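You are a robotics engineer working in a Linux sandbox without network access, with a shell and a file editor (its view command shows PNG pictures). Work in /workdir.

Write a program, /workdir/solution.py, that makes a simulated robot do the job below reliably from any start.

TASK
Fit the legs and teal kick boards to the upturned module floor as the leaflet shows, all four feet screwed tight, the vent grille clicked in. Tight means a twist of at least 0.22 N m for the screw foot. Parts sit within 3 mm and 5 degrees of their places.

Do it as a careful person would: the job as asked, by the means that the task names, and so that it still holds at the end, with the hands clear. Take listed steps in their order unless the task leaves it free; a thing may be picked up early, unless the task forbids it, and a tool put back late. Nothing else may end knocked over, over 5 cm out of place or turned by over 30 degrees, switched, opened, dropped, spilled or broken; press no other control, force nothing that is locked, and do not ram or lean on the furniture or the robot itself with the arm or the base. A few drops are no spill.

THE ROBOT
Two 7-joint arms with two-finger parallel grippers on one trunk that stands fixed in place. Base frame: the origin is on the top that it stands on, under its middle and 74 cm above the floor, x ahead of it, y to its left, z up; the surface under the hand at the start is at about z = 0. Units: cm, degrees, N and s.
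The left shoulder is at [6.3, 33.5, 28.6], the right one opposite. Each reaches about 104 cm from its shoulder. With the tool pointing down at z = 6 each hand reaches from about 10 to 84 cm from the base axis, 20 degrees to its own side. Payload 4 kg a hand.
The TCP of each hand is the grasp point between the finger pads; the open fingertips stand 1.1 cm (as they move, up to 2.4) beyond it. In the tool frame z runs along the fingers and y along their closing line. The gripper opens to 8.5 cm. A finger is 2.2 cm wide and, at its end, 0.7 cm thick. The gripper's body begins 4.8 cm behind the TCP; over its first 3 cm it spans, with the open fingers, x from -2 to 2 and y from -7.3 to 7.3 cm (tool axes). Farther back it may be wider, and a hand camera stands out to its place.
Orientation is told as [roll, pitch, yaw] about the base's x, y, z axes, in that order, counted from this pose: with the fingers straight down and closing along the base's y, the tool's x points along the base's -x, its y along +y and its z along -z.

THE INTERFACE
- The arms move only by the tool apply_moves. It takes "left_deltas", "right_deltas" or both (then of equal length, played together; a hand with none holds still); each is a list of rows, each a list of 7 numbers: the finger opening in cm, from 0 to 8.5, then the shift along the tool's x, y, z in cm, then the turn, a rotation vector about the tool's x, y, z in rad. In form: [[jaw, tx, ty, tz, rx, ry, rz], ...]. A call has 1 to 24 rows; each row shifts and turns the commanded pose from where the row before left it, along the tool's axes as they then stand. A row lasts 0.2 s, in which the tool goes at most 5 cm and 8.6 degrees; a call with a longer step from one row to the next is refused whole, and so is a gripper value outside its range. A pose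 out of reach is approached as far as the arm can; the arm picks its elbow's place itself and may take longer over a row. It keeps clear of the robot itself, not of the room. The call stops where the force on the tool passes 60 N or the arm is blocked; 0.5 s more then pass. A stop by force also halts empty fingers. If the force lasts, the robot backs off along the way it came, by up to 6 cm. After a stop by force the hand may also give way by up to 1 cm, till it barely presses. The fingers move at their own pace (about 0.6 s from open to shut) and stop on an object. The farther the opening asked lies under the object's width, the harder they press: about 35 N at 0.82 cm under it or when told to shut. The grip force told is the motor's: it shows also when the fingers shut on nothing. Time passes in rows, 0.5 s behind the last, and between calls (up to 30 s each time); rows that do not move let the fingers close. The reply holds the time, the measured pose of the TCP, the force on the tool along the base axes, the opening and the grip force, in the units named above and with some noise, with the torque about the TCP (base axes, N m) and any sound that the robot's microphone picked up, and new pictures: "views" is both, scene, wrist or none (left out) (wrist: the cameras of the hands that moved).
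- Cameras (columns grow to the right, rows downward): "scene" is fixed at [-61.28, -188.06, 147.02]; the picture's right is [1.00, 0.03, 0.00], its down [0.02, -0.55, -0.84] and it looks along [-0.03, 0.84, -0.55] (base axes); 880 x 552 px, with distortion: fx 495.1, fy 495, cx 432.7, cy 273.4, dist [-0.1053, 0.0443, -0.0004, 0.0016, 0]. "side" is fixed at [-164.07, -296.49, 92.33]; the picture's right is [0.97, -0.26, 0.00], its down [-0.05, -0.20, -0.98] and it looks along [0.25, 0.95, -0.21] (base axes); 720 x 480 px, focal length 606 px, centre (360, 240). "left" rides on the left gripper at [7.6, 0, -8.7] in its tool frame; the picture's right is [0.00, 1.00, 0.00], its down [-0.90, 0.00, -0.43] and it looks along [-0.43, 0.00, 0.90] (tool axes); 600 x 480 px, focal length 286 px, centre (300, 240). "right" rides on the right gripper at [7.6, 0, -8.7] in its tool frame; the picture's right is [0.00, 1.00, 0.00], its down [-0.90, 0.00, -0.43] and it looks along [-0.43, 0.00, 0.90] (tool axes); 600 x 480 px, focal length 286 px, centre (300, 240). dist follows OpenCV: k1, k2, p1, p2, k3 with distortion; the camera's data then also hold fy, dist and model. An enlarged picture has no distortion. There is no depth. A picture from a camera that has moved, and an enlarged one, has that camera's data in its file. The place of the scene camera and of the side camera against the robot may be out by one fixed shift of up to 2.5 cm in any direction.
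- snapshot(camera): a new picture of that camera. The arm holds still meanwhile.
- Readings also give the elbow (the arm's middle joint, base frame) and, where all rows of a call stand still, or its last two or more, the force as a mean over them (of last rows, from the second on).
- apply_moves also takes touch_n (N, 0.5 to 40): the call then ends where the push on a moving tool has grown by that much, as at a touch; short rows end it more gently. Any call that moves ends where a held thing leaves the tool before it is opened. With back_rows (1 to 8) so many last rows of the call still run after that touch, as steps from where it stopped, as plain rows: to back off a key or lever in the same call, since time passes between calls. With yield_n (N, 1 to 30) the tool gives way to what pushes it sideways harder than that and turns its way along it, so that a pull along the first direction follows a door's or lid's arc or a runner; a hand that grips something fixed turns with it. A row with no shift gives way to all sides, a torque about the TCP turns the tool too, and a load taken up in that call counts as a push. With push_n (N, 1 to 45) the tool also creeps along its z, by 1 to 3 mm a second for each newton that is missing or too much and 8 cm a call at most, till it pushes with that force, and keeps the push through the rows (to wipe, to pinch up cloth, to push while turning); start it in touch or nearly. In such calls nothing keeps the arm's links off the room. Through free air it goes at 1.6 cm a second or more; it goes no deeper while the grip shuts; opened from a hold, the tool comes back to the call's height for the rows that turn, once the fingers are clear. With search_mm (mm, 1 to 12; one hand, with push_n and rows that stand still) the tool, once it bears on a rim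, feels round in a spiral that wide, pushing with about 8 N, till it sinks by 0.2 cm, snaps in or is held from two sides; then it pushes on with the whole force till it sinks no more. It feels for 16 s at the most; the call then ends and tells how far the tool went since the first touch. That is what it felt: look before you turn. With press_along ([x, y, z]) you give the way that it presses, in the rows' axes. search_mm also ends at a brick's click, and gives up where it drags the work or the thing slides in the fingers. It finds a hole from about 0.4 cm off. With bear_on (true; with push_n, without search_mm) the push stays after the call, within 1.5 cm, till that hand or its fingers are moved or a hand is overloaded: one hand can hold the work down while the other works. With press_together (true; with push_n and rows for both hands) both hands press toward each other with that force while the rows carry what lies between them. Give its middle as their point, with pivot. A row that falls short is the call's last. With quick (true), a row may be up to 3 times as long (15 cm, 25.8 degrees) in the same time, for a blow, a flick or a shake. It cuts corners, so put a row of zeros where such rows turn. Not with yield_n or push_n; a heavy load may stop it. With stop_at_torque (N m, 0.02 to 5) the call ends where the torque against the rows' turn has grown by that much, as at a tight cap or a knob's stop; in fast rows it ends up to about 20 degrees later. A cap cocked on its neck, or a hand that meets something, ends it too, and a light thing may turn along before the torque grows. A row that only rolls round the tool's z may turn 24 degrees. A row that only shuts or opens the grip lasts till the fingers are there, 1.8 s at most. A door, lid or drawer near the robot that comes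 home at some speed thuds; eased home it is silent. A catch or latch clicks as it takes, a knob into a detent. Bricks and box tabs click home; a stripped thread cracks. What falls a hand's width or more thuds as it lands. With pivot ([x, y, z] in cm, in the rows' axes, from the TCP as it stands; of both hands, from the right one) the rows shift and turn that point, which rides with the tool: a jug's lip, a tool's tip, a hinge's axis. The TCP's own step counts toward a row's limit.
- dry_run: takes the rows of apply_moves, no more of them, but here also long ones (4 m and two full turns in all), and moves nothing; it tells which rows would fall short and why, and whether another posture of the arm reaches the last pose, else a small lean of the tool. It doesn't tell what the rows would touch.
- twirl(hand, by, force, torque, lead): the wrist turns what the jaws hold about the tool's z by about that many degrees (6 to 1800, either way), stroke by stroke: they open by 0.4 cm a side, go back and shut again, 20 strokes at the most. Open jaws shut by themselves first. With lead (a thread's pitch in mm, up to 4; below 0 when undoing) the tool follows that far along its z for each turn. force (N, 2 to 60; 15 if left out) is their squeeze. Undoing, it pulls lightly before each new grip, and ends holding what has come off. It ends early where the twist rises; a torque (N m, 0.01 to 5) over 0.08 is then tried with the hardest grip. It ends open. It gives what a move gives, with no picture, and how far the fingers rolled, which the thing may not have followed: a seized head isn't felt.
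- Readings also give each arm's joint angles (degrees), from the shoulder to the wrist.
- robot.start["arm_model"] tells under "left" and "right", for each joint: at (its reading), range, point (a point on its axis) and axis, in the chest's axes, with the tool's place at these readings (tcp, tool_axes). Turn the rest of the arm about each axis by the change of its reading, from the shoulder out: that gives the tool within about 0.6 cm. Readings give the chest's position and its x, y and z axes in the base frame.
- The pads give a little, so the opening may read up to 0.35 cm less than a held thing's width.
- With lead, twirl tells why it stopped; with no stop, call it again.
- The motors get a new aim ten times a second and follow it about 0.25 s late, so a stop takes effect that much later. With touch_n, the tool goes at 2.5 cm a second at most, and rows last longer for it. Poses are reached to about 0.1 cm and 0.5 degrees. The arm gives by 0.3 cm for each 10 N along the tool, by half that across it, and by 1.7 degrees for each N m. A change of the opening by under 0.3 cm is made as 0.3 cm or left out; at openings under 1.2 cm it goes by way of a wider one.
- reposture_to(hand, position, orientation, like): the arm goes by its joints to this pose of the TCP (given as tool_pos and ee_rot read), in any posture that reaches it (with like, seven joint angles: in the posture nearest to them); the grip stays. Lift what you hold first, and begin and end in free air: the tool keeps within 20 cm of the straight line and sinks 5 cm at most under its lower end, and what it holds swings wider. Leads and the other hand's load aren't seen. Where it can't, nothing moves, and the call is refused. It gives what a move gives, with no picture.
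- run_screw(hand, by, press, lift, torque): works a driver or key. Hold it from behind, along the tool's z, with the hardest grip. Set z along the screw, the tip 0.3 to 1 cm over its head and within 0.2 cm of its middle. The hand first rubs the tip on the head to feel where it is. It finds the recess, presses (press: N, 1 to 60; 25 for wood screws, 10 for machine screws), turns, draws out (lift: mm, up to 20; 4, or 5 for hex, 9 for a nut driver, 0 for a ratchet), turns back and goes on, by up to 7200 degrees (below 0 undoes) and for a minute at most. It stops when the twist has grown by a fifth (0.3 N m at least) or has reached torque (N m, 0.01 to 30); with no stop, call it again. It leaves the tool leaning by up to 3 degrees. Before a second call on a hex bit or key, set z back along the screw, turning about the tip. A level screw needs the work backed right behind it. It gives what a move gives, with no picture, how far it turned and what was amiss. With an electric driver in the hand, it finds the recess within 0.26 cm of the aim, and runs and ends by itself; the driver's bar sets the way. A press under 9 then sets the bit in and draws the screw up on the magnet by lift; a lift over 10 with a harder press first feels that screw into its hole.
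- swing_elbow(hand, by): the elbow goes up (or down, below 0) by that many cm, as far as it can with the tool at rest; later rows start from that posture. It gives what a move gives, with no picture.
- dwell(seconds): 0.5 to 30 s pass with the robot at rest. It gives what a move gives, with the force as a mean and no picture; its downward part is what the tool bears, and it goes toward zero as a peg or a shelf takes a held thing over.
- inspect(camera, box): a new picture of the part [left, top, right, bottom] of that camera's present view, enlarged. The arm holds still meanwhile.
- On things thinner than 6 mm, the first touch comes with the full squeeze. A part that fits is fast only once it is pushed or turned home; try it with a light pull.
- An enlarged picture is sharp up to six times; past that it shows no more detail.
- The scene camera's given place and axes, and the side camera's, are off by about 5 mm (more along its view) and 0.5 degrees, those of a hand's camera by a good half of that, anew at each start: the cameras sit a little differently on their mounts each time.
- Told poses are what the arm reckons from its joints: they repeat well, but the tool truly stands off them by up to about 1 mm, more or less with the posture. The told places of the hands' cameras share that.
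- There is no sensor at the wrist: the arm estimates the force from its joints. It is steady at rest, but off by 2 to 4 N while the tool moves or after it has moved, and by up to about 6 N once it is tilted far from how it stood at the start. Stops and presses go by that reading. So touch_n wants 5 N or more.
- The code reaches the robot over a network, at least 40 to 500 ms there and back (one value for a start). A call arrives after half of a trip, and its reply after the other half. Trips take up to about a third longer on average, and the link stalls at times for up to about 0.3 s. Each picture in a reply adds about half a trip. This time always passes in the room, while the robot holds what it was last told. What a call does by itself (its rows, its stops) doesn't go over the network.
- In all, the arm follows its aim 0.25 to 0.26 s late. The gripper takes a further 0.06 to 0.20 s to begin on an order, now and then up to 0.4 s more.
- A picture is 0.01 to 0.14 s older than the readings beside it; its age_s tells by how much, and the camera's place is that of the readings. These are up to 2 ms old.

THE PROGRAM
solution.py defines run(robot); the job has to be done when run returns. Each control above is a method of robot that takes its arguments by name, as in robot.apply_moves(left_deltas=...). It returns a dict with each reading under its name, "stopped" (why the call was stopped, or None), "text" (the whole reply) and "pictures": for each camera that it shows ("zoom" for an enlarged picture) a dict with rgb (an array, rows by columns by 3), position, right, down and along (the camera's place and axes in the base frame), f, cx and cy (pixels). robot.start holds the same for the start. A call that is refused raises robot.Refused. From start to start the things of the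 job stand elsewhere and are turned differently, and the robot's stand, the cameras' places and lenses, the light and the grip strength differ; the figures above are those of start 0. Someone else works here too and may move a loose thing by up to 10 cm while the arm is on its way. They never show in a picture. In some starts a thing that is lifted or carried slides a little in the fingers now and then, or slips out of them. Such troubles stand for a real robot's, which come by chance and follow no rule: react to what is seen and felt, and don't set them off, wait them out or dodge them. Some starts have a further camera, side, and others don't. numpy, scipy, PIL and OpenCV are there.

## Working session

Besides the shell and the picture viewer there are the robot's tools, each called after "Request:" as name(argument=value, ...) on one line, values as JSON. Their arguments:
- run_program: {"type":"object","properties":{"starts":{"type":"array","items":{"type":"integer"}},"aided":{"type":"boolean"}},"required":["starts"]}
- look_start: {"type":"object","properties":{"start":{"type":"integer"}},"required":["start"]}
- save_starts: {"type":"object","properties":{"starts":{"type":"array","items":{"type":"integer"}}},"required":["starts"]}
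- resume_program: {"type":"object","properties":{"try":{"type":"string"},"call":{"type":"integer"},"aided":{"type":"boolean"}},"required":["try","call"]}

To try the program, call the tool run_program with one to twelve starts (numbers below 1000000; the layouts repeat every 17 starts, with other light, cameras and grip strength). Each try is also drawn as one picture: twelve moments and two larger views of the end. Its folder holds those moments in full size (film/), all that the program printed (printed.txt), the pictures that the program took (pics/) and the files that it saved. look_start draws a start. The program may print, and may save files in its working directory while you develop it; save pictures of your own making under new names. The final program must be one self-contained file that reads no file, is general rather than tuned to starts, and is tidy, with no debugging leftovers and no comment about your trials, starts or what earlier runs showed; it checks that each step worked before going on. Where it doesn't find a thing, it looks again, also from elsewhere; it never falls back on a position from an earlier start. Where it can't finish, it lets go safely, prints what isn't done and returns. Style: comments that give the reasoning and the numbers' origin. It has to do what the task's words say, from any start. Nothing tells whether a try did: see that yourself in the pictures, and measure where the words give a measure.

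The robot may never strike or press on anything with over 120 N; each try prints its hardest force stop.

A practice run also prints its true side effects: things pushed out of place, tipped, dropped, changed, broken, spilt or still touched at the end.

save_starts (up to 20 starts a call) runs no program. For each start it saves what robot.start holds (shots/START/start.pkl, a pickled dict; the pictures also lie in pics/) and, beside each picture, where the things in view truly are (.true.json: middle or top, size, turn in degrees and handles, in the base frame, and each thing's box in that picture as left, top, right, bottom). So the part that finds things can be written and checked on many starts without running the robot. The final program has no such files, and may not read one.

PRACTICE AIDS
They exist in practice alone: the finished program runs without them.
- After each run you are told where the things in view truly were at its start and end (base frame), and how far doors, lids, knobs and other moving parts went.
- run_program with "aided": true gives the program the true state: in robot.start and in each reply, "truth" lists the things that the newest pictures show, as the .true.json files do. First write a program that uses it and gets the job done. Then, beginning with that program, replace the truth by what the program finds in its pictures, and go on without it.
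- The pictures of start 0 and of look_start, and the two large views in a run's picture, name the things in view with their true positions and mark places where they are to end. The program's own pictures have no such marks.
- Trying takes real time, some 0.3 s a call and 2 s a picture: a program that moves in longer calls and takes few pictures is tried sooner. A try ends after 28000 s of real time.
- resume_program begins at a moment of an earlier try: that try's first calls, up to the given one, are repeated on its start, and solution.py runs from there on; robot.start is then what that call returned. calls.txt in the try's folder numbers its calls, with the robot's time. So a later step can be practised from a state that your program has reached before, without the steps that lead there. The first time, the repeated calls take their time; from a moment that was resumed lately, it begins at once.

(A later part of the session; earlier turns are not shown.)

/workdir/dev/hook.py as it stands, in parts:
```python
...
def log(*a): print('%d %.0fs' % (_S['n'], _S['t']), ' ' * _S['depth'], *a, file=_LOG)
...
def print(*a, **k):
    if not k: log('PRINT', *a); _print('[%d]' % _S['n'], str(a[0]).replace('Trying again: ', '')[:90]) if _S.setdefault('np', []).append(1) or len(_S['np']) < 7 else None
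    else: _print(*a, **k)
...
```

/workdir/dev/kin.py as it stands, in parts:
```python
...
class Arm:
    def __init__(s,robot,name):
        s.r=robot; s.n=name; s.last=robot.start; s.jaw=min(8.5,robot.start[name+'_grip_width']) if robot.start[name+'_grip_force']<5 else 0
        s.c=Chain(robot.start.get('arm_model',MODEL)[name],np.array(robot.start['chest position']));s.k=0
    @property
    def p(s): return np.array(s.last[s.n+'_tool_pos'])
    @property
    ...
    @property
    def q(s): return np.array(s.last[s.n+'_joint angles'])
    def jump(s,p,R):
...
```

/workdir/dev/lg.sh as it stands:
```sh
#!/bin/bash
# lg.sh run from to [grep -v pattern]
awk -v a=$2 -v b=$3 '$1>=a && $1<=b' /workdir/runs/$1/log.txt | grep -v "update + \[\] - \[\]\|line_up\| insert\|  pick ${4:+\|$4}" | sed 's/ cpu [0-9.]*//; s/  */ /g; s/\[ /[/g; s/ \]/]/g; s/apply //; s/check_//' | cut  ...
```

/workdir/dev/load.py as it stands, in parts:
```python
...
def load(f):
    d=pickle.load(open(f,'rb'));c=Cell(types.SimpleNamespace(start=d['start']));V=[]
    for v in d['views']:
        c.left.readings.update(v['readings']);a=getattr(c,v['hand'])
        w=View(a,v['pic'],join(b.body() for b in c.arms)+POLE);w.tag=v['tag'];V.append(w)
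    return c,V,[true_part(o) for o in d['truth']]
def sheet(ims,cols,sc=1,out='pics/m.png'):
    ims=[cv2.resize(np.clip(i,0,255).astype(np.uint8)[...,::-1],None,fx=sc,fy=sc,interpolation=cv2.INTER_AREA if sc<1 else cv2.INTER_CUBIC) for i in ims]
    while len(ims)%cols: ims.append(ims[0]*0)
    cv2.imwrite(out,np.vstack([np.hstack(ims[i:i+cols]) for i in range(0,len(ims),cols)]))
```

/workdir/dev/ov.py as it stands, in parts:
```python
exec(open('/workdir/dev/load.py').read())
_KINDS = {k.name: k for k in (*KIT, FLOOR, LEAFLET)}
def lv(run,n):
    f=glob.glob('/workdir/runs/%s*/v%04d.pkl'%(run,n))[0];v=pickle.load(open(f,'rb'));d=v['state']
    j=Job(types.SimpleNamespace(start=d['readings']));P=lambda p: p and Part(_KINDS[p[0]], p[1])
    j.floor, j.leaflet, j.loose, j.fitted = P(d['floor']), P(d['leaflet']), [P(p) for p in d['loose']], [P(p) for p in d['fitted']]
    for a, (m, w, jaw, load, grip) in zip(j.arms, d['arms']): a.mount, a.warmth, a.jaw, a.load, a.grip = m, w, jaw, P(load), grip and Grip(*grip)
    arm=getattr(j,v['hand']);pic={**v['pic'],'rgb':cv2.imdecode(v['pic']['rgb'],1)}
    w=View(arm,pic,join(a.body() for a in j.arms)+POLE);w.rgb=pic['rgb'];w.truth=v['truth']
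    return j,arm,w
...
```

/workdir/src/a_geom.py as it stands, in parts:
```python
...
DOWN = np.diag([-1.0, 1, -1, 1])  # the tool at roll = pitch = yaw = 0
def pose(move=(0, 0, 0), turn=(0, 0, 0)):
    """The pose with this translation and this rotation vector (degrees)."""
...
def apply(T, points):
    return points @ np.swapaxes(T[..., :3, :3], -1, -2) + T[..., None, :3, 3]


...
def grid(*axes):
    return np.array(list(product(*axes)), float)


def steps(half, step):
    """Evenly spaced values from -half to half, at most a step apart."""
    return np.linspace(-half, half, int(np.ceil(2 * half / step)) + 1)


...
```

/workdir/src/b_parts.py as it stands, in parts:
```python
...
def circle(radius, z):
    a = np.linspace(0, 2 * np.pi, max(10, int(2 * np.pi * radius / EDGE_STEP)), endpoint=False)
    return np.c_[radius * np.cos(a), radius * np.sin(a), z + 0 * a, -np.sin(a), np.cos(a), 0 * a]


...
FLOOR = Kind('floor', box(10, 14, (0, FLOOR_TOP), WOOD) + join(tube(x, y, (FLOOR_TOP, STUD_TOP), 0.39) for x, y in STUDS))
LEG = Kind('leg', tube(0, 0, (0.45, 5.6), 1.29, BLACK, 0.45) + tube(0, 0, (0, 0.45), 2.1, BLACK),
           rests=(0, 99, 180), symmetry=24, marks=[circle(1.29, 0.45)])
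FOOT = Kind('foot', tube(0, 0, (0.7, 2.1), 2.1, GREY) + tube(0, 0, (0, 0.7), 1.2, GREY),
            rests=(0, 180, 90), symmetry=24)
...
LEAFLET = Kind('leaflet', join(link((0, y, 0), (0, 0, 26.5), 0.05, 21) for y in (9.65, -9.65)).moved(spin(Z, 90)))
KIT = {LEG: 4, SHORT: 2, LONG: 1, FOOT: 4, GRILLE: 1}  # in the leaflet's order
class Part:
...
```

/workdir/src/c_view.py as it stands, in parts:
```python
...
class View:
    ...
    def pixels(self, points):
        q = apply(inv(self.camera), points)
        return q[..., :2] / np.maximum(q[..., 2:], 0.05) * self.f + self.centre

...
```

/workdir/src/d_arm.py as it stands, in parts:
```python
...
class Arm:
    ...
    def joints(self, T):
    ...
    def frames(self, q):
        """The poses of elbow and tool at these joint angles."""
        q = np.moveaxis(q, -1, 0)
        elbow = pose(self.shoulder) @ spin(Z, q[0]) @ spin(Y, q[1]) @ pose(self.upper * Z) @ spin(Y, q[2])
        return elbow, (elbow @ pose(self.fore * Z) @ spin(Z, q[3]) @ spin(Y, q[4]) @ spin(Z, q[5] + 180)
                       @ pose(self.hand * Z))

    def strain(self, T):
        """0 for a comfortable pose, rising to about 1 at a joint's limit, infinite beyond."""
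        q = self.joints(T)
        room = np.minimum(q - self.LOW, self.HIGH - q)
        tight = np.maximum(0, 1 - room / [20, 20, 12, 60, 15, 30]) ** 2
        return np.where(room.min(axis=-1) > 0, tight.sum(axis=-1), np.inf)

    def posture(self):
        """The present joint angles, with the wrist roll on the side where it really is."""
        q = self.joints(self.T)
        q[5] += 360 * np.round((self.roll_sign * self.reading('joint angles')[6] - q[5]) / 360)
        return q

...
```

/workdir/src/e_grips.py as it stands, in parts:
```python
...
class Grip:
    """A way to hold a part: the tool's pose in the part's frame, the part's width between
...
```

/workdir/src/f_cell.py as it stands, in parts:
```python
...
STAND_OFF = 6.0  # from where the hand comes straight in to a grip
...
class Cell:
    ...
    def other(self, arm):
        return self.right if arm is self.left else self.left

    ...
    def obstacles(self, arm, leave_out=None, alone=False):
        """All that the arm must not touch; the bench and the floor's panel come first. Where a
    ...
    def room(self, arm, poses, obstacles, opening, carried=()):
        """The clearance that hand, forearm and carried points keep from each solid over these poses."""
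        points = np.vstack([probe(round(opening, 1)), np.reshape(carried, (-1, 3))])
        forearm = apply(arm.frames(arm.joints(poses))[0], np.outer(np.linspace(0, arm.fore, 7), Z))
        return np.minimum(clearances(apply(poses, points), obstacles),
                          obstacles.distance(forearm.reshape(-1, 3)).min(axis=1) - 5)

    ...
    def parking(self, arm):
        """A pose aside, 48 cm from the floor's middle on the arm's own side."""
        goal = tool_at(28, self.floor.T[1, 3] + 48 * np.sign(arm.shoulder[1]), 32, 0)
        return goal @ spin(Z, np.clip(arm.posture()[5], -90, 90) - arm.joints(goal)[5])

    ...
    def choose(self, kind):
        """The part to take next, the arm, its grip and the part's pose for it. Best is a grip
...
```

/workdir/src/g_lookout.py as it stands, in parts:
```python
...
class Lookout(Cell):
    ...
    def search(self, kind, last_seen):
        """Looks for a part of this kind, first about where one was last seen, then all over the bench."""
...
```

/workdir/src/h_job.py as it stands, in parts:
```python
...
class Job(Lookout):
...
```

```bash
cd /workdir && cat > dev/st.py <<'E'
exec(open('/workdir/dev/load.py').read())
_KINDS = {k.name: k for k in (*KIT, FLOOR, LEAFLET)}
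def ls(run,n):
    f=glob.glob('/workdir/runs/%s/[sv]%04d.pkl'%(run,n))[0];d=pickle.load(open(f,'rb'));d=d.get('state',d)
    j=Job(types.SimpleNamespace(start=d['readings']));P=lambda p: p and Part(_KINDS[p[0]], p[1])
    j.floor, j.leaflet, j.loose, j.fitted = P(d['floor']), P(d['leaflet']), [P(p) for p in d['loose']], [P(p) for p in d['fitted']]
    for a, (m, w, jaw, load, grip) in zip(j.arms, d['arms']): a.mount, a.warmth, a.jaw, a.load, a.grip = m, w, jaw, P(load), grip and Grip(*grip)
    return j
def put(arm,T,w=None):
    q=arm.joints(T);r=arm.readings;n=arm.name
    r[n+'_tool_pos']=T[:3,3].tolist();r[n+'_ee_rot']=Rotation.from_matrix((T@inv(DOWN))[:3,:3]).as_euler('xyz',degrees=True).tolist()
    r[n+'_elbow']=arm.frames(q)[0][:3,3].tolist();a=list(r[n+'_joint angles']);a[6]=q[5]*arm.roll_sign;r[n+'_joint angles']=a
    if w is not None: r[n+'_grip_width']=w;arm.jaw=w
E
cat > dev/r1.py <<'E'
exec(open('/workdir/dev/st.py').read())
for run,n,kind in (('021_start7',35,LEG),('021_start8',288,FOOT),('021_start10',104,LEG),('021_start13',282,FOOT)):
    j=ls(run,n);part,arm,grip,part.T=j.choose(kind)
    put(j.other(arm),j.parking(j.other(arm)));put(arm,arm.T,grip.opening)
    goal=part.T@grip.T@pose(-STAND_OFF*Z);ob=j.obstacles(arm)
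    print(run,'leaflet',j.leaflet and j.leaflet.T[:3,3],'from',arm.T[:3,3],arm.posture(),'to',goal[:3,3],arm.joints(goal))
    w=j.room(arm,np.array([arm.T,goal]),ob,grip.opening)
    print('  near',[(i,round(x,1),ob.T[i,:3,3].round().tolist()) for i,x in enumerate(w) if x<3])
    for h in (17,24,33):
        T=pose((h-goal[2,3])*Z)@goal;r=j.room(arm,T[None],ob,grip.opening)
        print('  lifted',h,arm.strain(T),[(i,round(x,1)) for i,x in enumerate(r) if x<2])
E
python dev/r1.py; tail -30 runs/021_start2/calls.txt | cut -c1-250 | head -8; grep -n "out of reach\|short" runs/021_start2/log.txt | head -3
```

```text
79 168.5 s apply_moves
80 169.4 s apply_moves
81 170.8 s apply_moves
82 171.9 s apply_moves
83 172.7 s apply_moves
84 179.0 s apply_moves
85 180.3 s apply_moves
86 185.5 s apply_moves
21:37 76s   update + [('grille', [48.0, -9.4, 0.9], 0.0), ('foot', [49.0, 2.0, 1.0], 1.0), ('leg', [41.7, 1.7, 2.8], 1.0), ('leg', [26.8, 2.4, 2.8], 1.0), ('foot', [47.8, 23.7, 1.1], 1.0), ('foot', [11.5, 13.4, 1.1], 1.0), ('leg', [29.5, -15.1, 2.8], 1.0), ('leg', [53.2, -17.6, 2.8], 1.0), ('foot', [10.4, -8.8, 1.0], 1.0), ('short board', [34.5, 45.6, 3.4], 1.0), ('short board', [34.5, 54.6, 3.4], 1.0), ('long board', [35.6, 63.5, 3.4], 1.0)] - [] cpu 11.6
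66:86 186s  PRINT Trying again: the left hand did not get there (out of reach).
69:88 190s  PRINT Trying again: the left hand did not get there (out of reach).Traceback (most recent call last):
  File "/workdir/dev/r1.py", line 3, in <module>
    j=ls(run,n);part,arm,grip,part.T=j.choose(kind)
                                     ~~~~~~~~^^^^^^
  File "<string>", line 1080, in choose
Setback: no hand can get at the leg
```

```bash
cd /workdir && sed -i "s/f=glob.glob('\/workdir\/runs\/%s\/\[sv\]%04d.pkl'%(run,n))\[0\]/f=sorted(glob.glob('\/workdir\/runs\/%s\/[sv]%04d.pkl'%(run,n)))[0]/" dev/st.py && python dev/r1.py; python - <<'E'
import pickle,numpy as np
np.set_printoptions(precision=2,suppress=True,linewidth=170)
d=pickle.load(open('/workdir/runs/021_start2/s0083.pkl','rb'))['readings']
print({k:v for k,v in d.items() if k.startswith(('left','right'))})
print(d['arm_model']['left'])
E
```

```text
021_start7 leaflet [62.41 10.88  0.  ] from [ 27.9  -33.07  31.87] [ -0.18 -12.03 114.76   0.    77.28 -59.48] to [ 53.02 -18.59  11.  ] [ 17.03  36.79  93.53  -0.    49.68 -12.97]
  near [(17, np.float64(1.4), [58.0, 11.0, 13.0]), (18, np.float64(2.3), [67.0, 11.0, 13.0])]
  lifted 17 0.0 [(17, np.float64(1.4)), (18, np.float64(1.5))]
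  lifted 24 0.0 []
  lifted 33 0.0 []
021_start8 leaflet [60.34 -9.99  0.  ] from [26.71 -0.64 16.35] [ 57.02  20.42 110.82   0.54  48.64  61.76] to [ 53.1  -37.95   8.92] [-6.04 36.91 98.44  0.   44.65 53.96]
  near [(17, np.float64(0.7), [56.0, -10.0, 13.0])]
  lifted 17 0.0 [(17, np.float64(1.1)), (18, np.float64(1.3))]
  lifted 24 0.0 [(18, np.float64(2.0))]
  lifted 33 0.0 []
021_start10 leaflet [63.1  -9.18  0.  ] from [ 28.17 -13.03  12.7 ] [ 42.5   25.09 115.03  -0.59  55.17  -2.17] to [  0.04 -17.84  10.42] [122.92  26.63 130.48  -7.58  52.58  -5.89]
  near []
  lifted 17 0.0 []
  lifted 24 0.0 []
  lifted 33 0.3808002500053988 []
021_start13 leaflet [62.41 21.5   0.  ] from [ 27.97 -22.98  31.97] [ 24.25  -8.62 111.99   0.21  76.87  22.1 ] to [13.88 18.47  8.92] [81.29 41.63 88.28  0.   50.1  21.29]
  near [(13, np.float64(1.4), [0.0, 0.0, 50.0]), (19, np.float64(2.6), [6.0, 33.0, 17.0]), (20, np.float64(2.6), [10.0, 39.0, 48.0])]
  lifted 17 0.0 [(13, np.float64(1.6)), (20, np.float64(2.0))]
  lifted 24 0.0 [(13, np.float64(1.4))]
  lifted 33 0.0 [(13, np.float64(1.4))]
{'left_tool_pos': [28.01, 72.96, 32.08], 'left_ee_rot': [0.1, -0.1, 151.3], 'left_force': [0.2, -0.7, -0.7], 'left_moment': [0.16, -0.04, 0.01], 'left_grip_width': 8.53, 'left_grip_force': 0.0, 'left_joint angles': [83.1, -26.7, 127.0, 80.2, 21.2, 83.5, 73.2], 'left_elbow': [5.32, 51.49, 66.43], 'right_tool_pos': [26.81, 15.55, 12.8], 'right_ee_rot': [-0.4, 0.2, -119.7], 'right_force': [-0.1, 0.4, -0.3], 'right_moment': [-0.17, -0.11, -0.06], 'right_grip_width': 4.59, 'right_grip_force': 0.0, 'right_joint angles': [55.9, 40.8, -18.1, 84.1, 13.5, 57.1, -16.8], 'right_elbow': [21.8, -10.69, 60.59], "left joints allow a turn about the tool's z of": [140.0, -260.0], "right joints allow a turn about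 the tool's z of": [210.0, -230.0], 'left_mean force': [0.26, -0.72, -0.63], 'right_mean force': [-0.13, 0.45, -0.34], 'left hand out of reach, approached as far as the arm can': 'row 1', 'right hand out of reach, approached as far as the arm can': 'row 1'}
{'at': [120.88, -44.5, 74.31, 98.04, 42.74, 94.99, 132.21], 'range': [[-175.0, 175.0], [-126.0, 126.0], [-175.0, 175.0], [2.0, 145.0], [-175.0, 175.0], [-117.0, 117.0], [-175.0, 175.0]], 'point': [[6.0, 33.0, -12.83], [6.46, 32.72, 0.0], [14.58, 45.05, 15.01], [21.77, 57.42, 30.44], [35.36, 41.77, 32.71], [42.44, 33.94, 33.64], [42.46, 33.94, 16.89]], 'axis': [[0.0, 0.0, -1.0], [0.8582, -0.5133, 0.0], [0.3598, 0.6015, 0.7132], [0.5845, 0.4505, -0.6748], [0.6698, -0.7373, 0.0879], [0.7401, 0.6725, 0.0017], [0.0019, 0.0004, -1.0]], 'slides': [False, False, False, False, False, False, False], 'tcp': [42.49, 33.94, 2.69], 'tool_axes': [[-1.0, -0.0009, -0.0019], [-0.0009, 1.0, 0.0004], [0.0019, 0.0004, -1.0]]}
```

```bash
cd /workdir && grep -h "travel l" runs/021_start2/log.txt | cut -c1-150 | sed 's/  */ /g' ; for s in 1 3 4 5 6 7 8 9 10 13 15; do python - <<E
import pickle,glob
d=pickle.load(open(sorted(glob.glob('/workdir/runs/021_start$s/s0*.pkl'))[0],'rb'))['readings']
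print($s,[round(x) for x in d['arm_model']['left']['at']],[round(x) for x in d['left_joint angles']],'|',[round(x) for x in d['arm_model']['right']['at']],[round(x) for x in d['right_joint angles']])
E
done; grep -l reposture runs/*/calls.txt
```

```text
8 22s travel l [30. 18. 32.] [ -32. -3. 107. -0. 76. -122.] [ 150. 8. 130. 108. -7. 77. -108.] cpu 0.0
10 27s travel l [28. 74.09 32. ] [ 62. 22. 77. -0. 81. -90.] [ 94. -24. 147. 78. 13. 82. -98.] cpu 0.0
25 55s travel l [32. 68.09 30. ] [ 53. 18. 85. 0. 76. -36.] [ 90. -24. 130. 87. 18. 78. -51.] cpu 0.0
27 59s travel l [32. 40.09 30. ] [ 15. -4. 112. 0. 72. -75.] [ 97. 12. 128. 114. -10. 74. -56.] cpu 0.0
30 63s travel l [32. 26.09 22. ] [ -15. 1. 123. 0. 56. -105.] [105. 5. 98. 125. -6. 56. -94.] cpu 0.0
32 67s travel l [32. 26.09 19. ] [-15. 4. 127. 0. 49. -15.] [ 74. 6. 65. 128. -7. 50. -4.] cpu 0.0
34 71s travel l [32. 26.09 22. ] [-15. 1. 123. 0. 56. 75.] [ 67. 0. 54. 124. 0. 56. 76.] cpu 0.0
36 74s travel l [32. 49.09 30. ] [ 32. 1. 107. -0. 72. 122.] [ 54. -4. 83. 109. 4. 72. 119.] cpu 0.0
38 100s travel l [28. 73.01 32. ] [61. 20. 79. -0. 81. 90.] [ 83. -27. 127. 80. 21. 84. 73.] cpu 0.0
1 [19, 33, 46, 78, -24, 79, -153] [-1, -5, 9, 112, 1, 72, 100] | [18, 22, -21, 74, 8, 85, 141] [10, -12, 9, 115, 2, 78, 58]
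3 [14, 24, -27, 82, 11, 76, 138] [26, 0, -3, 108, 0, 72, 61] | [26, 29, 63, 82, -26, 84, -143] [-9, -3, 32, 107, 2, 76, 89]
4 [18, 44, -25, 55, 17, 84, 142] [-2, 2, -33, 106, 1, 72, 59] | [9, 32, 50, 79, -24, 80, -139] [-31, -1, 11, 105, 0, 76, 90]
5 [44, 26, -7, 83, 3, 72, 129] [2, 0, -27, 107, 0, 72, 61] | [12, 14, 42, 98, -10, 72, -148] [-33, -2, 9, 106, 0, 76, 90]
6 [46, 20, 3, 89, -1, 71, 137] [8, 1, -23, 107, 0, 72, 59] | [119, -45, 80, 106, 44, 86, 133] [-18, -1, 24, 106, 0, 76, 90]
7 [32, 22, 66, 92, -21, 79, -144] [-61, -6, -45, 111, -4, 73, 108] | [42, 20, -3, 88, 1, 71, 134] [5, -12, 4, 115, 1, 77, 58]
8 [24, 39, -18, 55, 11, 87, 141] [11, 6, -30, 103, 3, 72, 49] | [11, 31, 49, 83, -23, 77, -141] [-25, 3, 26, 101, -1, 76, 92]
9 [54, 26, 6, 80, -3, 74, 133] [7, 1, -23, 107, 1, 72, 59] | [14, 12, 47, 99, -9, 73, -145] [-30, -2, 12, 106, 0, 76, 90]
10 [49, 37, 8, 46, -5, 97, 137] [2, 2, -28, 107, 1, 72, 60] | [-14, 25, 31, 77, -13, 82, -136] [-35, -1, 8, 105, 0, 76, 90]
13 [27, 15, 61, 93, -13, 79, -145] [-51, 1, -21, 107, 0, 72, 119] | [49, 38, 4, 57, -3, 85, 135] [7, -9, -13, 112, -2, 76, 51]
15 [36, 50, -16, 40, 12, 91, 134] [37, 21, -25, 84, 9, 77, 28] | [-55, 26, 26, 85, -12, 72, -98] [-55, 21, 10, 78, -4, 81, 93]
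runs/006_start0/calls.txt
runs/007_start0/calls.txt
runs/008_start0/calls.txt
runs/009_start0/calls.txt
runs/010_start0/calls.txt
runs/011_start0/calls.txt
runs/012_start0/calls.txt
runs/013_start0/calls.txt
runs/014_start0/calls.txt
runs/015_start0/calls.txt
runs/016_start0/calls.txt
```

```bash
cd /workdir && cp -r src src_old2 && cat > solution.py <<'E'
def run(robot):
    s=robot.start
    print(s['text'][:1500])
E
echo ok
```

```text
ok
```

Request:
resume_program(try="021_start2", call=86)

```text
start 2: the program ran to its end; ended at 186 s after 0 calls; force stops 0; side effects: none; picture: runs/022_start2/film.png
truly, at the start (base frame, cm): plinth leg middle [53.1, -17.7, 2.8], turned 1.0 degrees; plinth leg middle [26.8, 2.4, 2.8], turned 179.0 degrees; plinth leg middle [29.5, -15.1, 2.8], turned 139.0 degrees; plinth leg middle [41.7, 1.7, 2.8], turned -142.0 degrees; short kick board middle [34.5, 48.0, 3.4], turned 0.0 degrees; short kick board middle [34.5, 57.0, 3.4], turned 0.0 degrees; long kick board middle [35.5, 65.8, 3.4], turned 0.0 degrees; screw foot middle [47.7, 23.7, 1.1], turned 133.0 degrees; screw foot middle [11.5, 13.4, 1.1], turned 171.0 degrees; screw foot middle [10.4, -8.8, 1.1], turned -176.0 degrees; screw foot middle [49.0, 2.0, 1.1], turned -78.0 degrees; vent grille middle [47.9, -9.3, 0.9], turned 8.0 degrees; plinth leaflet middle [62.4, 21.0, 13.3], turned -90.0 degrees; module floor middle [32.5, 25.0, 4.3], turned -90.0 degrees
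truly, at the end (base frame, cm): plinth leg middle [38.3, 15.6, 4.6], turned 45.0 degrees; plinth leg middle [26.8, 2.4, 2.8], turned 179.0 degrees; plinth leg middle [26.8, 15.5, 4.6], turned 171.0 degrees; plinth leg middle [41.7, 1.7, 2.8], turned -142.0 degrees; short kick board middle [34.5, 48.0, 3.4], turned 0.0 degrees; short kick board middle [34.5, 57.0, 3.4], turned 0.0 degrees; long kick board middle [35.5, 65.8, 3.4], turned 0.0 degrees; screw foot middle [47.7, 23.7, 1.1], turned 133.0 degrees; screw foot middle [11.5, 13.4, 1.1], turned 171.0 degrees; screw foot middle [10.4, -8.8, 1.1], turned -176.0 degrees; screw foot middle [49.0, 2.0, 1.1], turned -78.0 degrees; vent grille middle [47.9, -9.3, 0.9], turned 8.0 degrees; module floor middle [32.5, 25.0, 4.3], turned -90.0 degrees; plinth leaflet middle [62.4, 21.0, 13.3], turned -90.0 degrees
time: 185.5
left_tool_pos: [30.93, 4.66, 17.62]
left_ee_rot: [0.0, 0.3, 122.1]
left_force: [1.0, 1.1, 1.6]
left_moment: [-0.16, 0.17, 0.03]
left_grip_width: 4.65
left_grip_force: 0.1
left_joint angles: [175.3, -45.3, 95.7, 112.5, 48.8, 70.3, -40.2]
left_elbow: [35.48, 34.19, 58.6]
left hand out of reach, approached as far as the arm can: row 20 (row 20: joint 1 at its end (1 is at the shoulder); short by 1.1 cm and 1.0 degrees)
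right_tool_pos: [28.02, -23.04, 32.07]
right_ee_rot: [0.2, 0.1, -161.5]
right_force: [0.3, -0.4, 0.5]
right_moment: [0.02, 0.04, -0.02]
right_grip_width: 4.65
right_grip_force: 0.1
right_joint angles: [19.0, -8.8, -4.4, 111.9, -0.5, 76.8, -4.7]
right_elbow: [-0.01, -35.6, 70.21]
left joints allow a turn about the tool's z of: [220.0, -140.0]
chest position: [0.01, 0.01, 28.57]
chest axes: [[1.0, 0.0, 0.0], [0.0, 1.0, 0.0], [0.0, 0.0, 1.0]]
```

```bash
cd /workdir && grep -n -B6 -A10 reposture runs/016_start0/solution.py | cut -c1-170 | head -70; grep -h reposture runs/01[0-6]*/calls.txt | head; grep -c reposture runs/017*/solution.py runs/018_start102/solution.py
```

```text
59-        cost=(np.tile(SW,4)/30)**2+(np.maximum(0,20-m)**2).sum(1)/50+np.abs(q-s.q).sum(1)/200+1e3*(~ok|(m.min(1)<1))
60-        for i in np.argsort(cost)[:4]:
61-            if cost[i]>1e3: break
62-            pp=s.c.fk(s.q+np.linspace(0,1,20)[:,None]*(q[i]-s.q))[0];d=(p-s.p)/np.linalg.norm(p-s.p+1e-6)
63-            info='dev %.1f sink %.1f'%(np.linalg.norm(np.cross(pp-s.p,d),axis=1).max(),min(p[2],s.p[2])-pp[:,2].min())
64-            try:
65:                s.last=s.r.reposture_to(hand=s.n,position=p.tolist(),orientation=rpy(R).tolist(),like=q[i].tolist())
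66-                print('jump',info,'dq',np.abs(s.q-q[i]).max().round(1),s.last['stopped']);return True
67-            except s.r.Refused as e: print('refused',info,e)
68-        print('no jump',p);return False
69-    def rows(s,p,R,jaw,step=4.5,deg=8):
70-        p0,R0_=s.p,s.R
71-        rv=Rot.from_matrix(R0_.T@R).as_rotvec()
72-        n=int(max(1,np.ceil(np.linalg.norm(p-p0)/step),np.ceil(np.degrees(np.linalg.norm(rv))/deg)))
73-        out=[];Rc=R0_
74-        for i in range(n):
75-            out.append([jaw,*(Rc.T@(p-p0)/n),*(rv/n)])
1 3.6 s reposture_to
2 8.4 s reposture_to
9 19.9 s reposture_to
19 38.8 s reposture_to
27 51.8 s reposture_to
36 70.7 s reposture_to
44 86.3 s reposture_to
54 105.7 s reposture_to
62 118.6 s reposture_to
72 136.6 s reposture_to
runs/017_start1/solution.py:0
runs/017_start15/solution.py:0
runs/018_start102/solution.py:0
```

```bash
cd /workdir && dev/lg.sh 021_start15 72 200 "in_place\|floor m" | cut -c1-190
```

```text
72 160s . r 6 {'touch_n': 8.0} [38.26 -34.53 6.72] F [-0.1 0.7 0.4] w 2.56 
73 161s hold m 0.50 d [0.05 -0.01 -0.] [0.01 0.67 -0.] at [38.21 -34.54 4.57]
76 164s === fit_part leg
76 164s choose [43.62 -54.63 2.8] right grip [0. 0. 4.99] [0. 0. -1.] q [-30. 38. 108. -0. 34. 0.]
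78 169s travel r [43.62 -54.63 11.] [-30. 31. 105. 0. 44. 0.] [-23. 31. 10. 106. -8. 44. 7.]
79 170s confirm 0.84 [-0.03 0.02 0.]
81 174s . r 9 {'touch_n': 10.0} [43.57 -54.52 4.94] F [-1.5 -0.8 -0.2] w 4.64 
84 178s hold m 0.65 d [0.05 0.03 0.03] [0.01 -0.02 0.] at [43.61 -54.54 10.77]
85 180s . r 14 {} [42.98 -34.29 17.43] F [-0.3 -0.2 -1.] w 0.0 stopped in row 6 (right hand): the held thing left the tool; the commanded pose is now the measured one heard: thud
85 180s PRINT Trying again: the leg slipped out of the fingers.
85 180s choose [35.81 -70.68 2.8] right grip [0. 0. 4.99] [0. 0. -1.] q [-52. 42. 99. -0. 40. -7.]
87 185s travel r [35.81 -70.68 11.] [-52. 36. 96. -0. 49. -7.] [-42. 36. 16. 96. -12. 50. 17.]
88 186s confirm 0.86 [0.01 0.01 0.]
90 190s . r 9 {'touch_n': 10.0} [35.81 -70.68 5.01] F [-0.1 1.5 0.7] w 4.61 
93 194s hold m 0.78 d [-0.02 0.02 0.03] [0.15 -0.37 0.] at [35.69 -70.77 10.8]
94 199s travel r [26.59 -15.46 16.53] [40. 7. 129. 0. 44. 41.] [31. 8. -10. 129. 2. 44. -42.]
95 200s hold m 0.72 d [-0. -0. -0.01] [-0.05 -0.07 -0.] at [26.59 -15.46 14.45]
99 204s hold m 0.70 d [-0.01 -0.01 -0.] [0.03 -0.06 -0.] at [26.67 -15.46 11.94]
103 213s . r 24 {'touch_n': 8.0} [26.63 -15.57 8.22] F [-0.6 0.3 -0.2] w 2.41 
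104 215s . r 6 {'touch_n': 8.0} [26.62 -15.47 6.89] F [-1.4 -1.2 -0.8] w 2.41 
105 216s hold m 0.72 d [0.02 -0. 0.01] [-0.06 0.24 -0.] at [26.63 -15.47 4.64]
108 220s === fit_part leg
109 223s travel r [32.44 -25.01 26.] [17. -1. 117. -0. 64. 62.] [19. -1. 2. 117. 0. 64. -62.]
111 227s travel r [32.44 -25.01 26.] [17. -1. 117. 0. 64. -29.] [19. -1. 3. 117. -0. 64. 29.]
112 228s update + [('leg', [41.8, -50.0, 1.7], -0.2)] - []
112 228s choose [41.83 -50.03 1.67] right grip [-1.42 0. 2.18] [0.87 0. 0.5] q [-42. 39. 121. 49. 28. 48.]
115 238s travel r [40.02 -51.82 8.77] [-45. 30. 119. 37. 36. 59.] [-21. 34. 34. 120. -55. 50. -40.]
116 238s confirm 0.94 [0. -0.01 -0.]
118 242s . r 9 {'touch_n': 10.0} [41.62 -50.31 3.24] F [-2.6 -0.1 -0.7] w 4.61 
121 246s hold m 0.84 d [0.04 0.02 0.12] [0.07 0.34 0.12] at [41.93 -50.03 9.62]
121 246s set_down right 
122 251s travel r [32.97 -47.81 11.29] [-29. 32. 108. 0. 61. 0.] [-16. 33. 20. 109. -10. 62. 11.]
123 252s hold m 0.78 d [0.02 0. 0.02] [-0.04 -4.22 0.01] at [32.59 -47.68 9.67]
124 256s . r 12 {'touch_n': 12.0} [32.79 -47.75 5.32] F [-0.7 1.1 -3.5] w 2.41 
125 258s . r 9 {'touch_n': 8.0} [32.83 -47.77 3.33] F [0. 1. -1.] w 2.41 
127 261s choose [32.6 -47.62 1.67] right grip [-1.42 0. 2.18] [0.87 0. 0.5] q [-29. 41. 112. 0. 48. 1.]
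129 264s travel r [34.81 -48.89 8.77] [-29. 36. 106. 0. 59. 0.] [-16. 37. 20. 107. -12. 60. 12.]
130 265s confirm 0.79 [0.06 -0.08 -0.]
132 269s . r 9 {'touch_n': 10.0} [33.1 -47.98 3.21] F [-0.4 2.2 -5.8] w 4.61 
135 272s hold m 0.79 d [-0.17 0.02 0.1] [-0.09 -0.68 -0.16] at [32.54 -47.76 9.62]
135 272s set_down right 
136 274s travel r [33.1 -47.9 11.21] [-29. 31. 109. 1. 60. 1.] [-16. 32. 20. 110. -10. 61. 11.]
137 275s hold m 0.80 d [-0.02 0.01 0.02] [-0.08 -0.11 -0.14] at [32.56 -47.61 9.66]
138 279s . r 12 {'touch_n': 12.0} [33.22 -47.85 5.17] F [-0.9 1.8 -1.6] w 2.41 
139 281s . r 8 {'touch_n': 8.0} [33.22 -47.91 3.22] F [-1. 0.5 0.2] w 2.41 
141 284s choose [32.6 -47.62 1.67] right grip [-1.42 0. 2.18] [0.87 0. 0.5] q [-29. 41. 112. 0. 48. 1.]
143 287s travel r [34.81 -48.89 8.77] [-29. 36. 106. 0. 59. 0.] [-16. 37. 19. 106. -12. 60. 12.]
144 288s confirm 0.79 [0.17 -0.03 -0.]
146 292s . r 9 {'touch_n': 10.0} [33.1 -47.84 3.23] F [-0.6 0.5 -1.9] w 4.61 
149 296s hold m 0.44 d [0.64 0.01 -0.28] [0.02 -4.14 -0.01] at [33.38 -48.03 9.68]
149 296s set_down right 
150 298s travel r [32.26 -47.41 11.11] [-29. 28. 114. 0. 55. 1.] [-14. 29. 21. 115. -11. 56. 12.]
151 299s hold m 0.60 d [-0.31 -0. 0.93] [0.04 -11.58 0.02] at [32.15 -47.35 8.9]
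152 302s . r 11 {'touch_n': 12.0} [32.34 -47.52 5.91] F [-3.8 -1.6 -0.8] w 2.41 
153 305s . r 9 {'touch_n': 8.0} [32.33 -47.43 4.21] F [-2.3 -0.5 0.8] w 2.41 stopped in row 9 (right hand): the force on the tool changed by as much as was asked; the commanded pose now l 
154 306s . r 2 {'touch_n': 8.0} [32.35 -47.44 4.17] F [-2.6 0.7 -0.5] w 2.41 stopped in row 2 (right hand): the force on the tool changed by as much as was asked; the commanded pose now l 
155 308s PRINT Trying again: something is in the way of the leg.
155 308s pass_over right 
156 312s travel r [41.33 -11.49 26.94] [-16. 44. 125. 77. 91. 36.] [-10. 44. 8. 126. -78. 96. -35.]
158 316s travel l [43.71 -2.34 30.69] [-11. 32. 97. -66. 79. 99.] [0. 34. -15. 97. -60. 72. 96.]
160 319s hold m 0.53 d [0.12 0.08 0.18] [-0.09 -2.07 -0.33] at [41.11 -9.15 26.44]
162 322s . l 9 {'touch_n': 10.0} [41.94 -7.48 28.07] F [1.5 1.3 3.2] w 4.64 
165 331s PRINT Trying again: the left hand missed the leg.
166 334s travel l [28. 22.99 32.] [-24. -9. 112. -0. 77. 91.] [8. -9. -13. 112. -2. 77. 94.]
166 334s set_down right 
167 338s travel r [32.22 -47.3 12.07] [-29. 18. 126. 1. 39. 1.] [-12. 19. 21. 127. -11. 39. 11.]
168 339s hold m 0.78 d [-0.17 -0.06 0.03] [0.05 -1.47 0.26] at [32.53 -47.48 9.69]
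169 343s . r 13 {'touch_n': 12.0} [32.23 -47.51 6.08] F [-0.6 0.7 -0.6] w 2.41 
170 345s . r 9 {'touch_n': 8.0} [32.22 -47.42 4.04] F [1.7 -0.2 -0.3] w 2.41 
172 348s choose [32.6 -47.62 1.67] right grip [-1.42 0. 2.18] [0.87 0. 0.5] q [-29. 41. 112. 0. 48. 1.]
174 352s travel r [34.81 -48.89 8.77] [-29. 36. 106. 0. 59. 1.] [-14. 37. 22. 107. -13. 60. 13.]
175 353s confirm 0.80 [0. -0.08 -0.]
177 356s . r 9 {'touch_n': 10.0} [32.9 -47.82 3.21] F [-1.6 0.9 -1.4] w 4.61 
180 360s hold m 0.84 d [0. -0. 0.09] [-0.08 -0.59 -0.15] at [32.62 -47.64 9.6]
180 360s pass_over right 
181 365s travel r [40.62 -10.43 26.52] [-14. 49. 128. 80. 93. 18.] [-10. 49. 6. 128. -80. 98. -17.]
183 369s travel l [42.38 -2.05 31.37] [-13. 26. 101. -63. 72. 105.] [3. 26. -14. 100. -58. 67. 102.]
185 371s hold m 0.59 d [0.12 0.01 0.05] [-0.1 -1.77 -0.19] at [40.69 -8.74 26.18]
187 375s . l 9 {'touch_n': 10.0} [41.24 -6.97 28.05] F [1.4 2.8 4.2] w 4.61 
190 384s PRINT Trying again: the left hand missed the leg.
191 386s travel l [28. 22.99 32.] [-24. -9. 112. -0. 77. 90.] [8. -9. -13. 112. -2. 77. 94.]
191 386s set_down right 
192 390s travel r [32.84 -47.75 11.36] [-29. 30. 112. 1. 57. 1.] [-13. 31. 23. 112. -12. 59. 13.]
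193 391s hold m 0.85 d [0.2 0.02 -0.1] [0.17 -4.92 0.24] at [32.88 -47.68 9.68]
194 395s . r 13 {'touch_n': 12.0} [32.62 -47.6 5.35] F [-2.5 0.7 -3.3] w 2.41 
195 398s . r 9 {'touch_n': 8.0} [32.55 -47.58 3.29] F [-1.5 0. -3.7] w 2.41 
197 400s choose [32.6 -47.62 1.67] right grip [-1.42 0. 2.18] [0.87 0. 0.5] q [-29. 41. 112. 0. 48. 1.]
199 404s travel r [34.81 -48.89 8.77] [-29. 36. 106. 1. 59. 0.] [-14. 37. 23. 107. -14. 60. 14.]
200 404s confirm 0.78 [0.09 -0.09 -0.]
```

View /workdir/runs/021_start15/film.png

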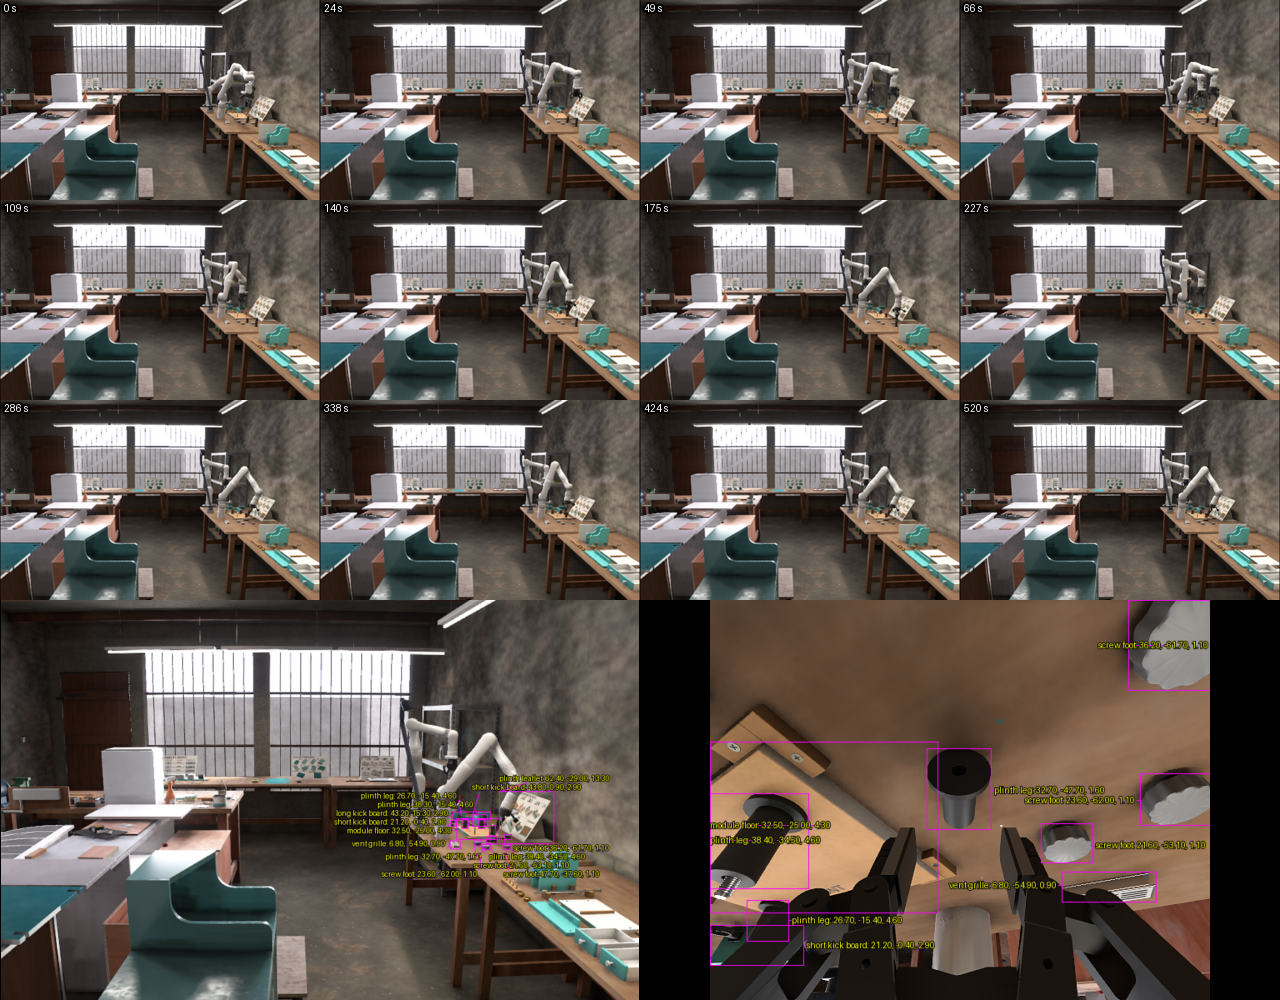

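```bash
cd /workdir && dev/lg.sh 021_start1 366 396 | cut -c1-190 | uniq | head -50; ls runs/021_start1/v03[6-9]*
```

```text
366 1352s confirm 0.88 [0.05 -0. 0.]
368 1356s . r 9 {'touch_n': 10.0} [31.07 -33.17 2.91] F [0.3 -1.4 2.1] w 6.25 
371 1361s hold m 0.59 d [-0.03 0. -0.01] [0.04 0.11 -0.] at [31.02 -33.19 9.1]
372 1367s travel r [26.53 24.31 14.42] [70. 49. 62. 0. 70. 70.] [73. 49. 7. 62. -6. 70. -67.]
373 1368s hold m 0.49 d [0.06 0.03 -0.04] [-0.01 -0.18 0.] at [26.73 24.38 12.64]
376 1371s hold m 0.63 d [0.3 0. -0.17] [0.04 -14.93 0.] at [26.8 24.29 10.45]
376 1371s floor m 0.52 [-0. 0.15 -0.12]
380 1376s hold m 0.50 d [0. -0. 0.03] [0.05 0.1 0.01] at [26.5 24.55 10.24]
380 1376s floor m 0.51 [0.07 0.04 0.13]
384 1382s . r 5 {'touch_n': 8.0} [25.85 24.51 11.29] F [-0.4 -1.7 2.1] w 4.28 stopped in row 5 (right hand): the force on the tool changed by as much as was asked; the commanded pose now l 
385 1384s . r 3 {'touch_n': 8.0} [25.85 24.51 11.29] F [-0.1 -1.2 1.5] w 4.28 stopped in row 3 (right hand): the force on the tool changed by as much as was asked; the commanded pose now l 
386 1401s . r 2 {'push_n': 8.0, 'search_mm': 3} [25.94 24.57 11.27] F [-4.7 -4.3 9.5] w 4.28 the right tool went since the first touch: [0.08, 0.03, -0.01]
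387 1403s . r 3 {'touch_n': 8.0} [26.23 24.42 10.94] F [1.3 0. -2.3] w 4.25 stopped in row 3 (right hand): the force on the tool changed by as much as was asked; the commanded pose now l 
388 1404s hold m 0.52 d [-0.19 -0.03 -0.05] [0. 0.26 0.] at [26.81 24.47 9.62]
389 1405s PRINT Trying again: the foot did not go in.
389 1405s set_down right 
391 1412s . r swing 0 {'by': 20} [31.2 -32.38 10.65] F [-0.1 -1.3 1.6] w 4.25 
391 1412s travel r [31.28 -32.49 10.59] [14. 21. 130. -16. 41. 147.] [29. 21. 19. 131. 7. 40. -136.]
392 1413s hold m 0.62 d [-0.11 0.03 0.09] [-0.04 -9.74 -0.] at [30.92 -32.78 8.99]
393 1417s . r 13 {'touch_n': 12.0} [31.42 -32.39 4.61] F [-0.7 -1.7 2.1] w 4.25 
394 1420s . r 9 {'touch_n': 8.0} [31.45 -32.36 2.99] F [0.7 -0.3 2.9] w 4.25 stopped in row 9 (right hand): the force on the tool changed by as much as was asked; the commanded pose now l 
395 1422s . r 2 {'touch_n': 8.0} [31.44 -32.37 2.94] F [1.3 -1.2 1.6] w 4.25 stopped in row 2 (right hand): the force on the tool changed by as much as was asked; the commanded pose now l 
396 1423s PRINT Trying again: something is in the way of the foot.
396 1423s PRINT Trying again: there is no place to put the foot.
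396 1423s Traceback (most recent call last):
runs/021_start1/v0366.pkl
runs/021_start1/v0371.pkl
runs/021_start1/v0373.pkl
runs/021_start1/v0376.pkl
runs/021_start1/v0380.pkl
runs/021_start1/v0388.pkl
runs/021_start1/v0392.pkl
```

```bash
cd /workdir && python dev/ov.py 021_start1 371 373 376 380 388 392 crop=180,230,420,420 sc=2 cols=3 && python - <<'E'
import sys;sys.argv=['x']
E
```

```text
(no output)
```

View /workdir/pics/m.png

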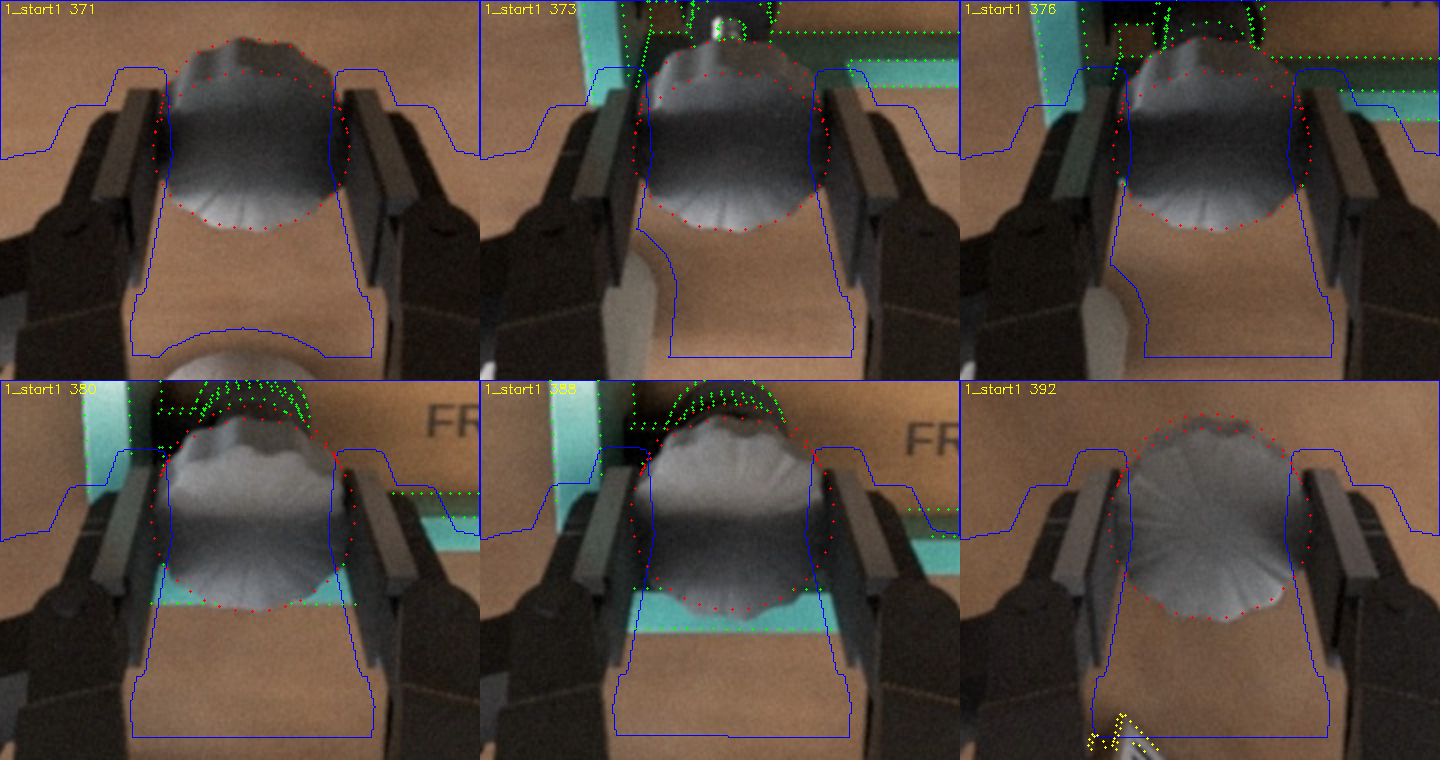

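```bash
cd /workdir && python - <<'E'
import re,glob,numpy as np
for f in sorted(glob.glob('runs/021_*/log.txt')+glob.glob('runs/020*/log.txt')):
    kind='';prev=''
    for l in open(f):
        if '=== fit_part' in l: kind=l.split('fit_part')[1].strip()
        m=re.search(r'check_hold m ([\d.]+) d \[(.*?)\] \[(.*?)\] at \[(.*?)\]',l)
        if m:
            d=np.array(m[2].split(),float);r=np.array(m[3].split(),float)
            if (np.abs(d).max()>0.15 or np.abs(r).max()>2) and 'start15' not in f: print(f[5:-8],l.split()[0],kind,m[1],d,r,'z',m[4].split()[2])
E
```

```text
020_start0 426 grille 0.77 [-0.05  0.04  0.18] [-0.27 -1.94  0.37] z 32.88
021_start1 204 long board 0.69 [-0.15  0.   -0.11] [ 0.13  2.38 -0.04] z 4.84
021_start1 294 foot 0.69 [-0.24  0.02  0.28] [ 0.07 -2.78 -0.02] z 8.95
021_start1 343 foot 0.73 [-0.32 -0.04  0.3 ] [-0.09 -2.1   0.06] z 8.89
021_start1 376 foot 0.63 [ 0.3   0.   -0.17] [  0.04 -14.93   0.  ] z 10.45
021_start1 388 foot 0.52 [-0.19 -0.03 -0.05] [0.   0.26 0.  ] z 9.62
021_start1 392 foot 0.62 [-0.11  0.03  0.09] [-0.04 -9.74 -0.  ] z 8.99
021_start3 110 leg 0.94 [-0.2  -0.03 -0.02] [0.   0.01 0.  ] z 10.86
021_start4 90 leg 0.90 [-0.19 -0.04 -0.03] [-0.18  0.1   0.05] z 10.86
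021_start5 363 grille 0.85 [-0.17  0.03  0.03] [ 0.1  -0.38 -0.02] z 25.05
021_start9 325 foot 0.61 [ 0.11 -0.01 -0.01] [ -0.05 -15.25  -0.07] z 10.27
021_start9 362 grille 0.88 [-0.02  0.02  0.31] [ 0.11  1.08 -0.29] z 9.94
```

```bash
cd /workdir && cat > dev/f1.py <<'E'
__name__='x';exec(open('/workdir/dev/ov.py').read())
ims=[]
for run,n in (('021_start1',366),('021_start1',392),('021_start9',325),('021_start1',294),('021_start1',343)):
    j,arm,v=lv(run,n)
    p=arm.load or min((p for p in j.loose if p.kind is FOOT),key=lambda p:norm(p.middle-v.eye))
    # rectify on top plane
    g=grid(steps(3,0.015),steps(3,0.015),[2.1]);px=v.pixels(apply(p.T,g)).reshape(401,401,2)
    im=cv2.remap(v.rgb,px.astype(np.float32),None,cv2.INTER_CUBIC)
    for r in (2.1,1.9): cv2.circle(im,(200,200),int(r/0.015),(255,0,0),1)
    ims.append(im)
j,arm,v=lv('021_start3',max(int(f[-8:-4]) for f in glob.glob('runs/021_start3/v*.pkl')))
ims.append(cv2.resize(v.rgb[:,60:540],(401,401)))
sheet(ims,3)
E
python dev/f1.py
```

```text
(no output)
```

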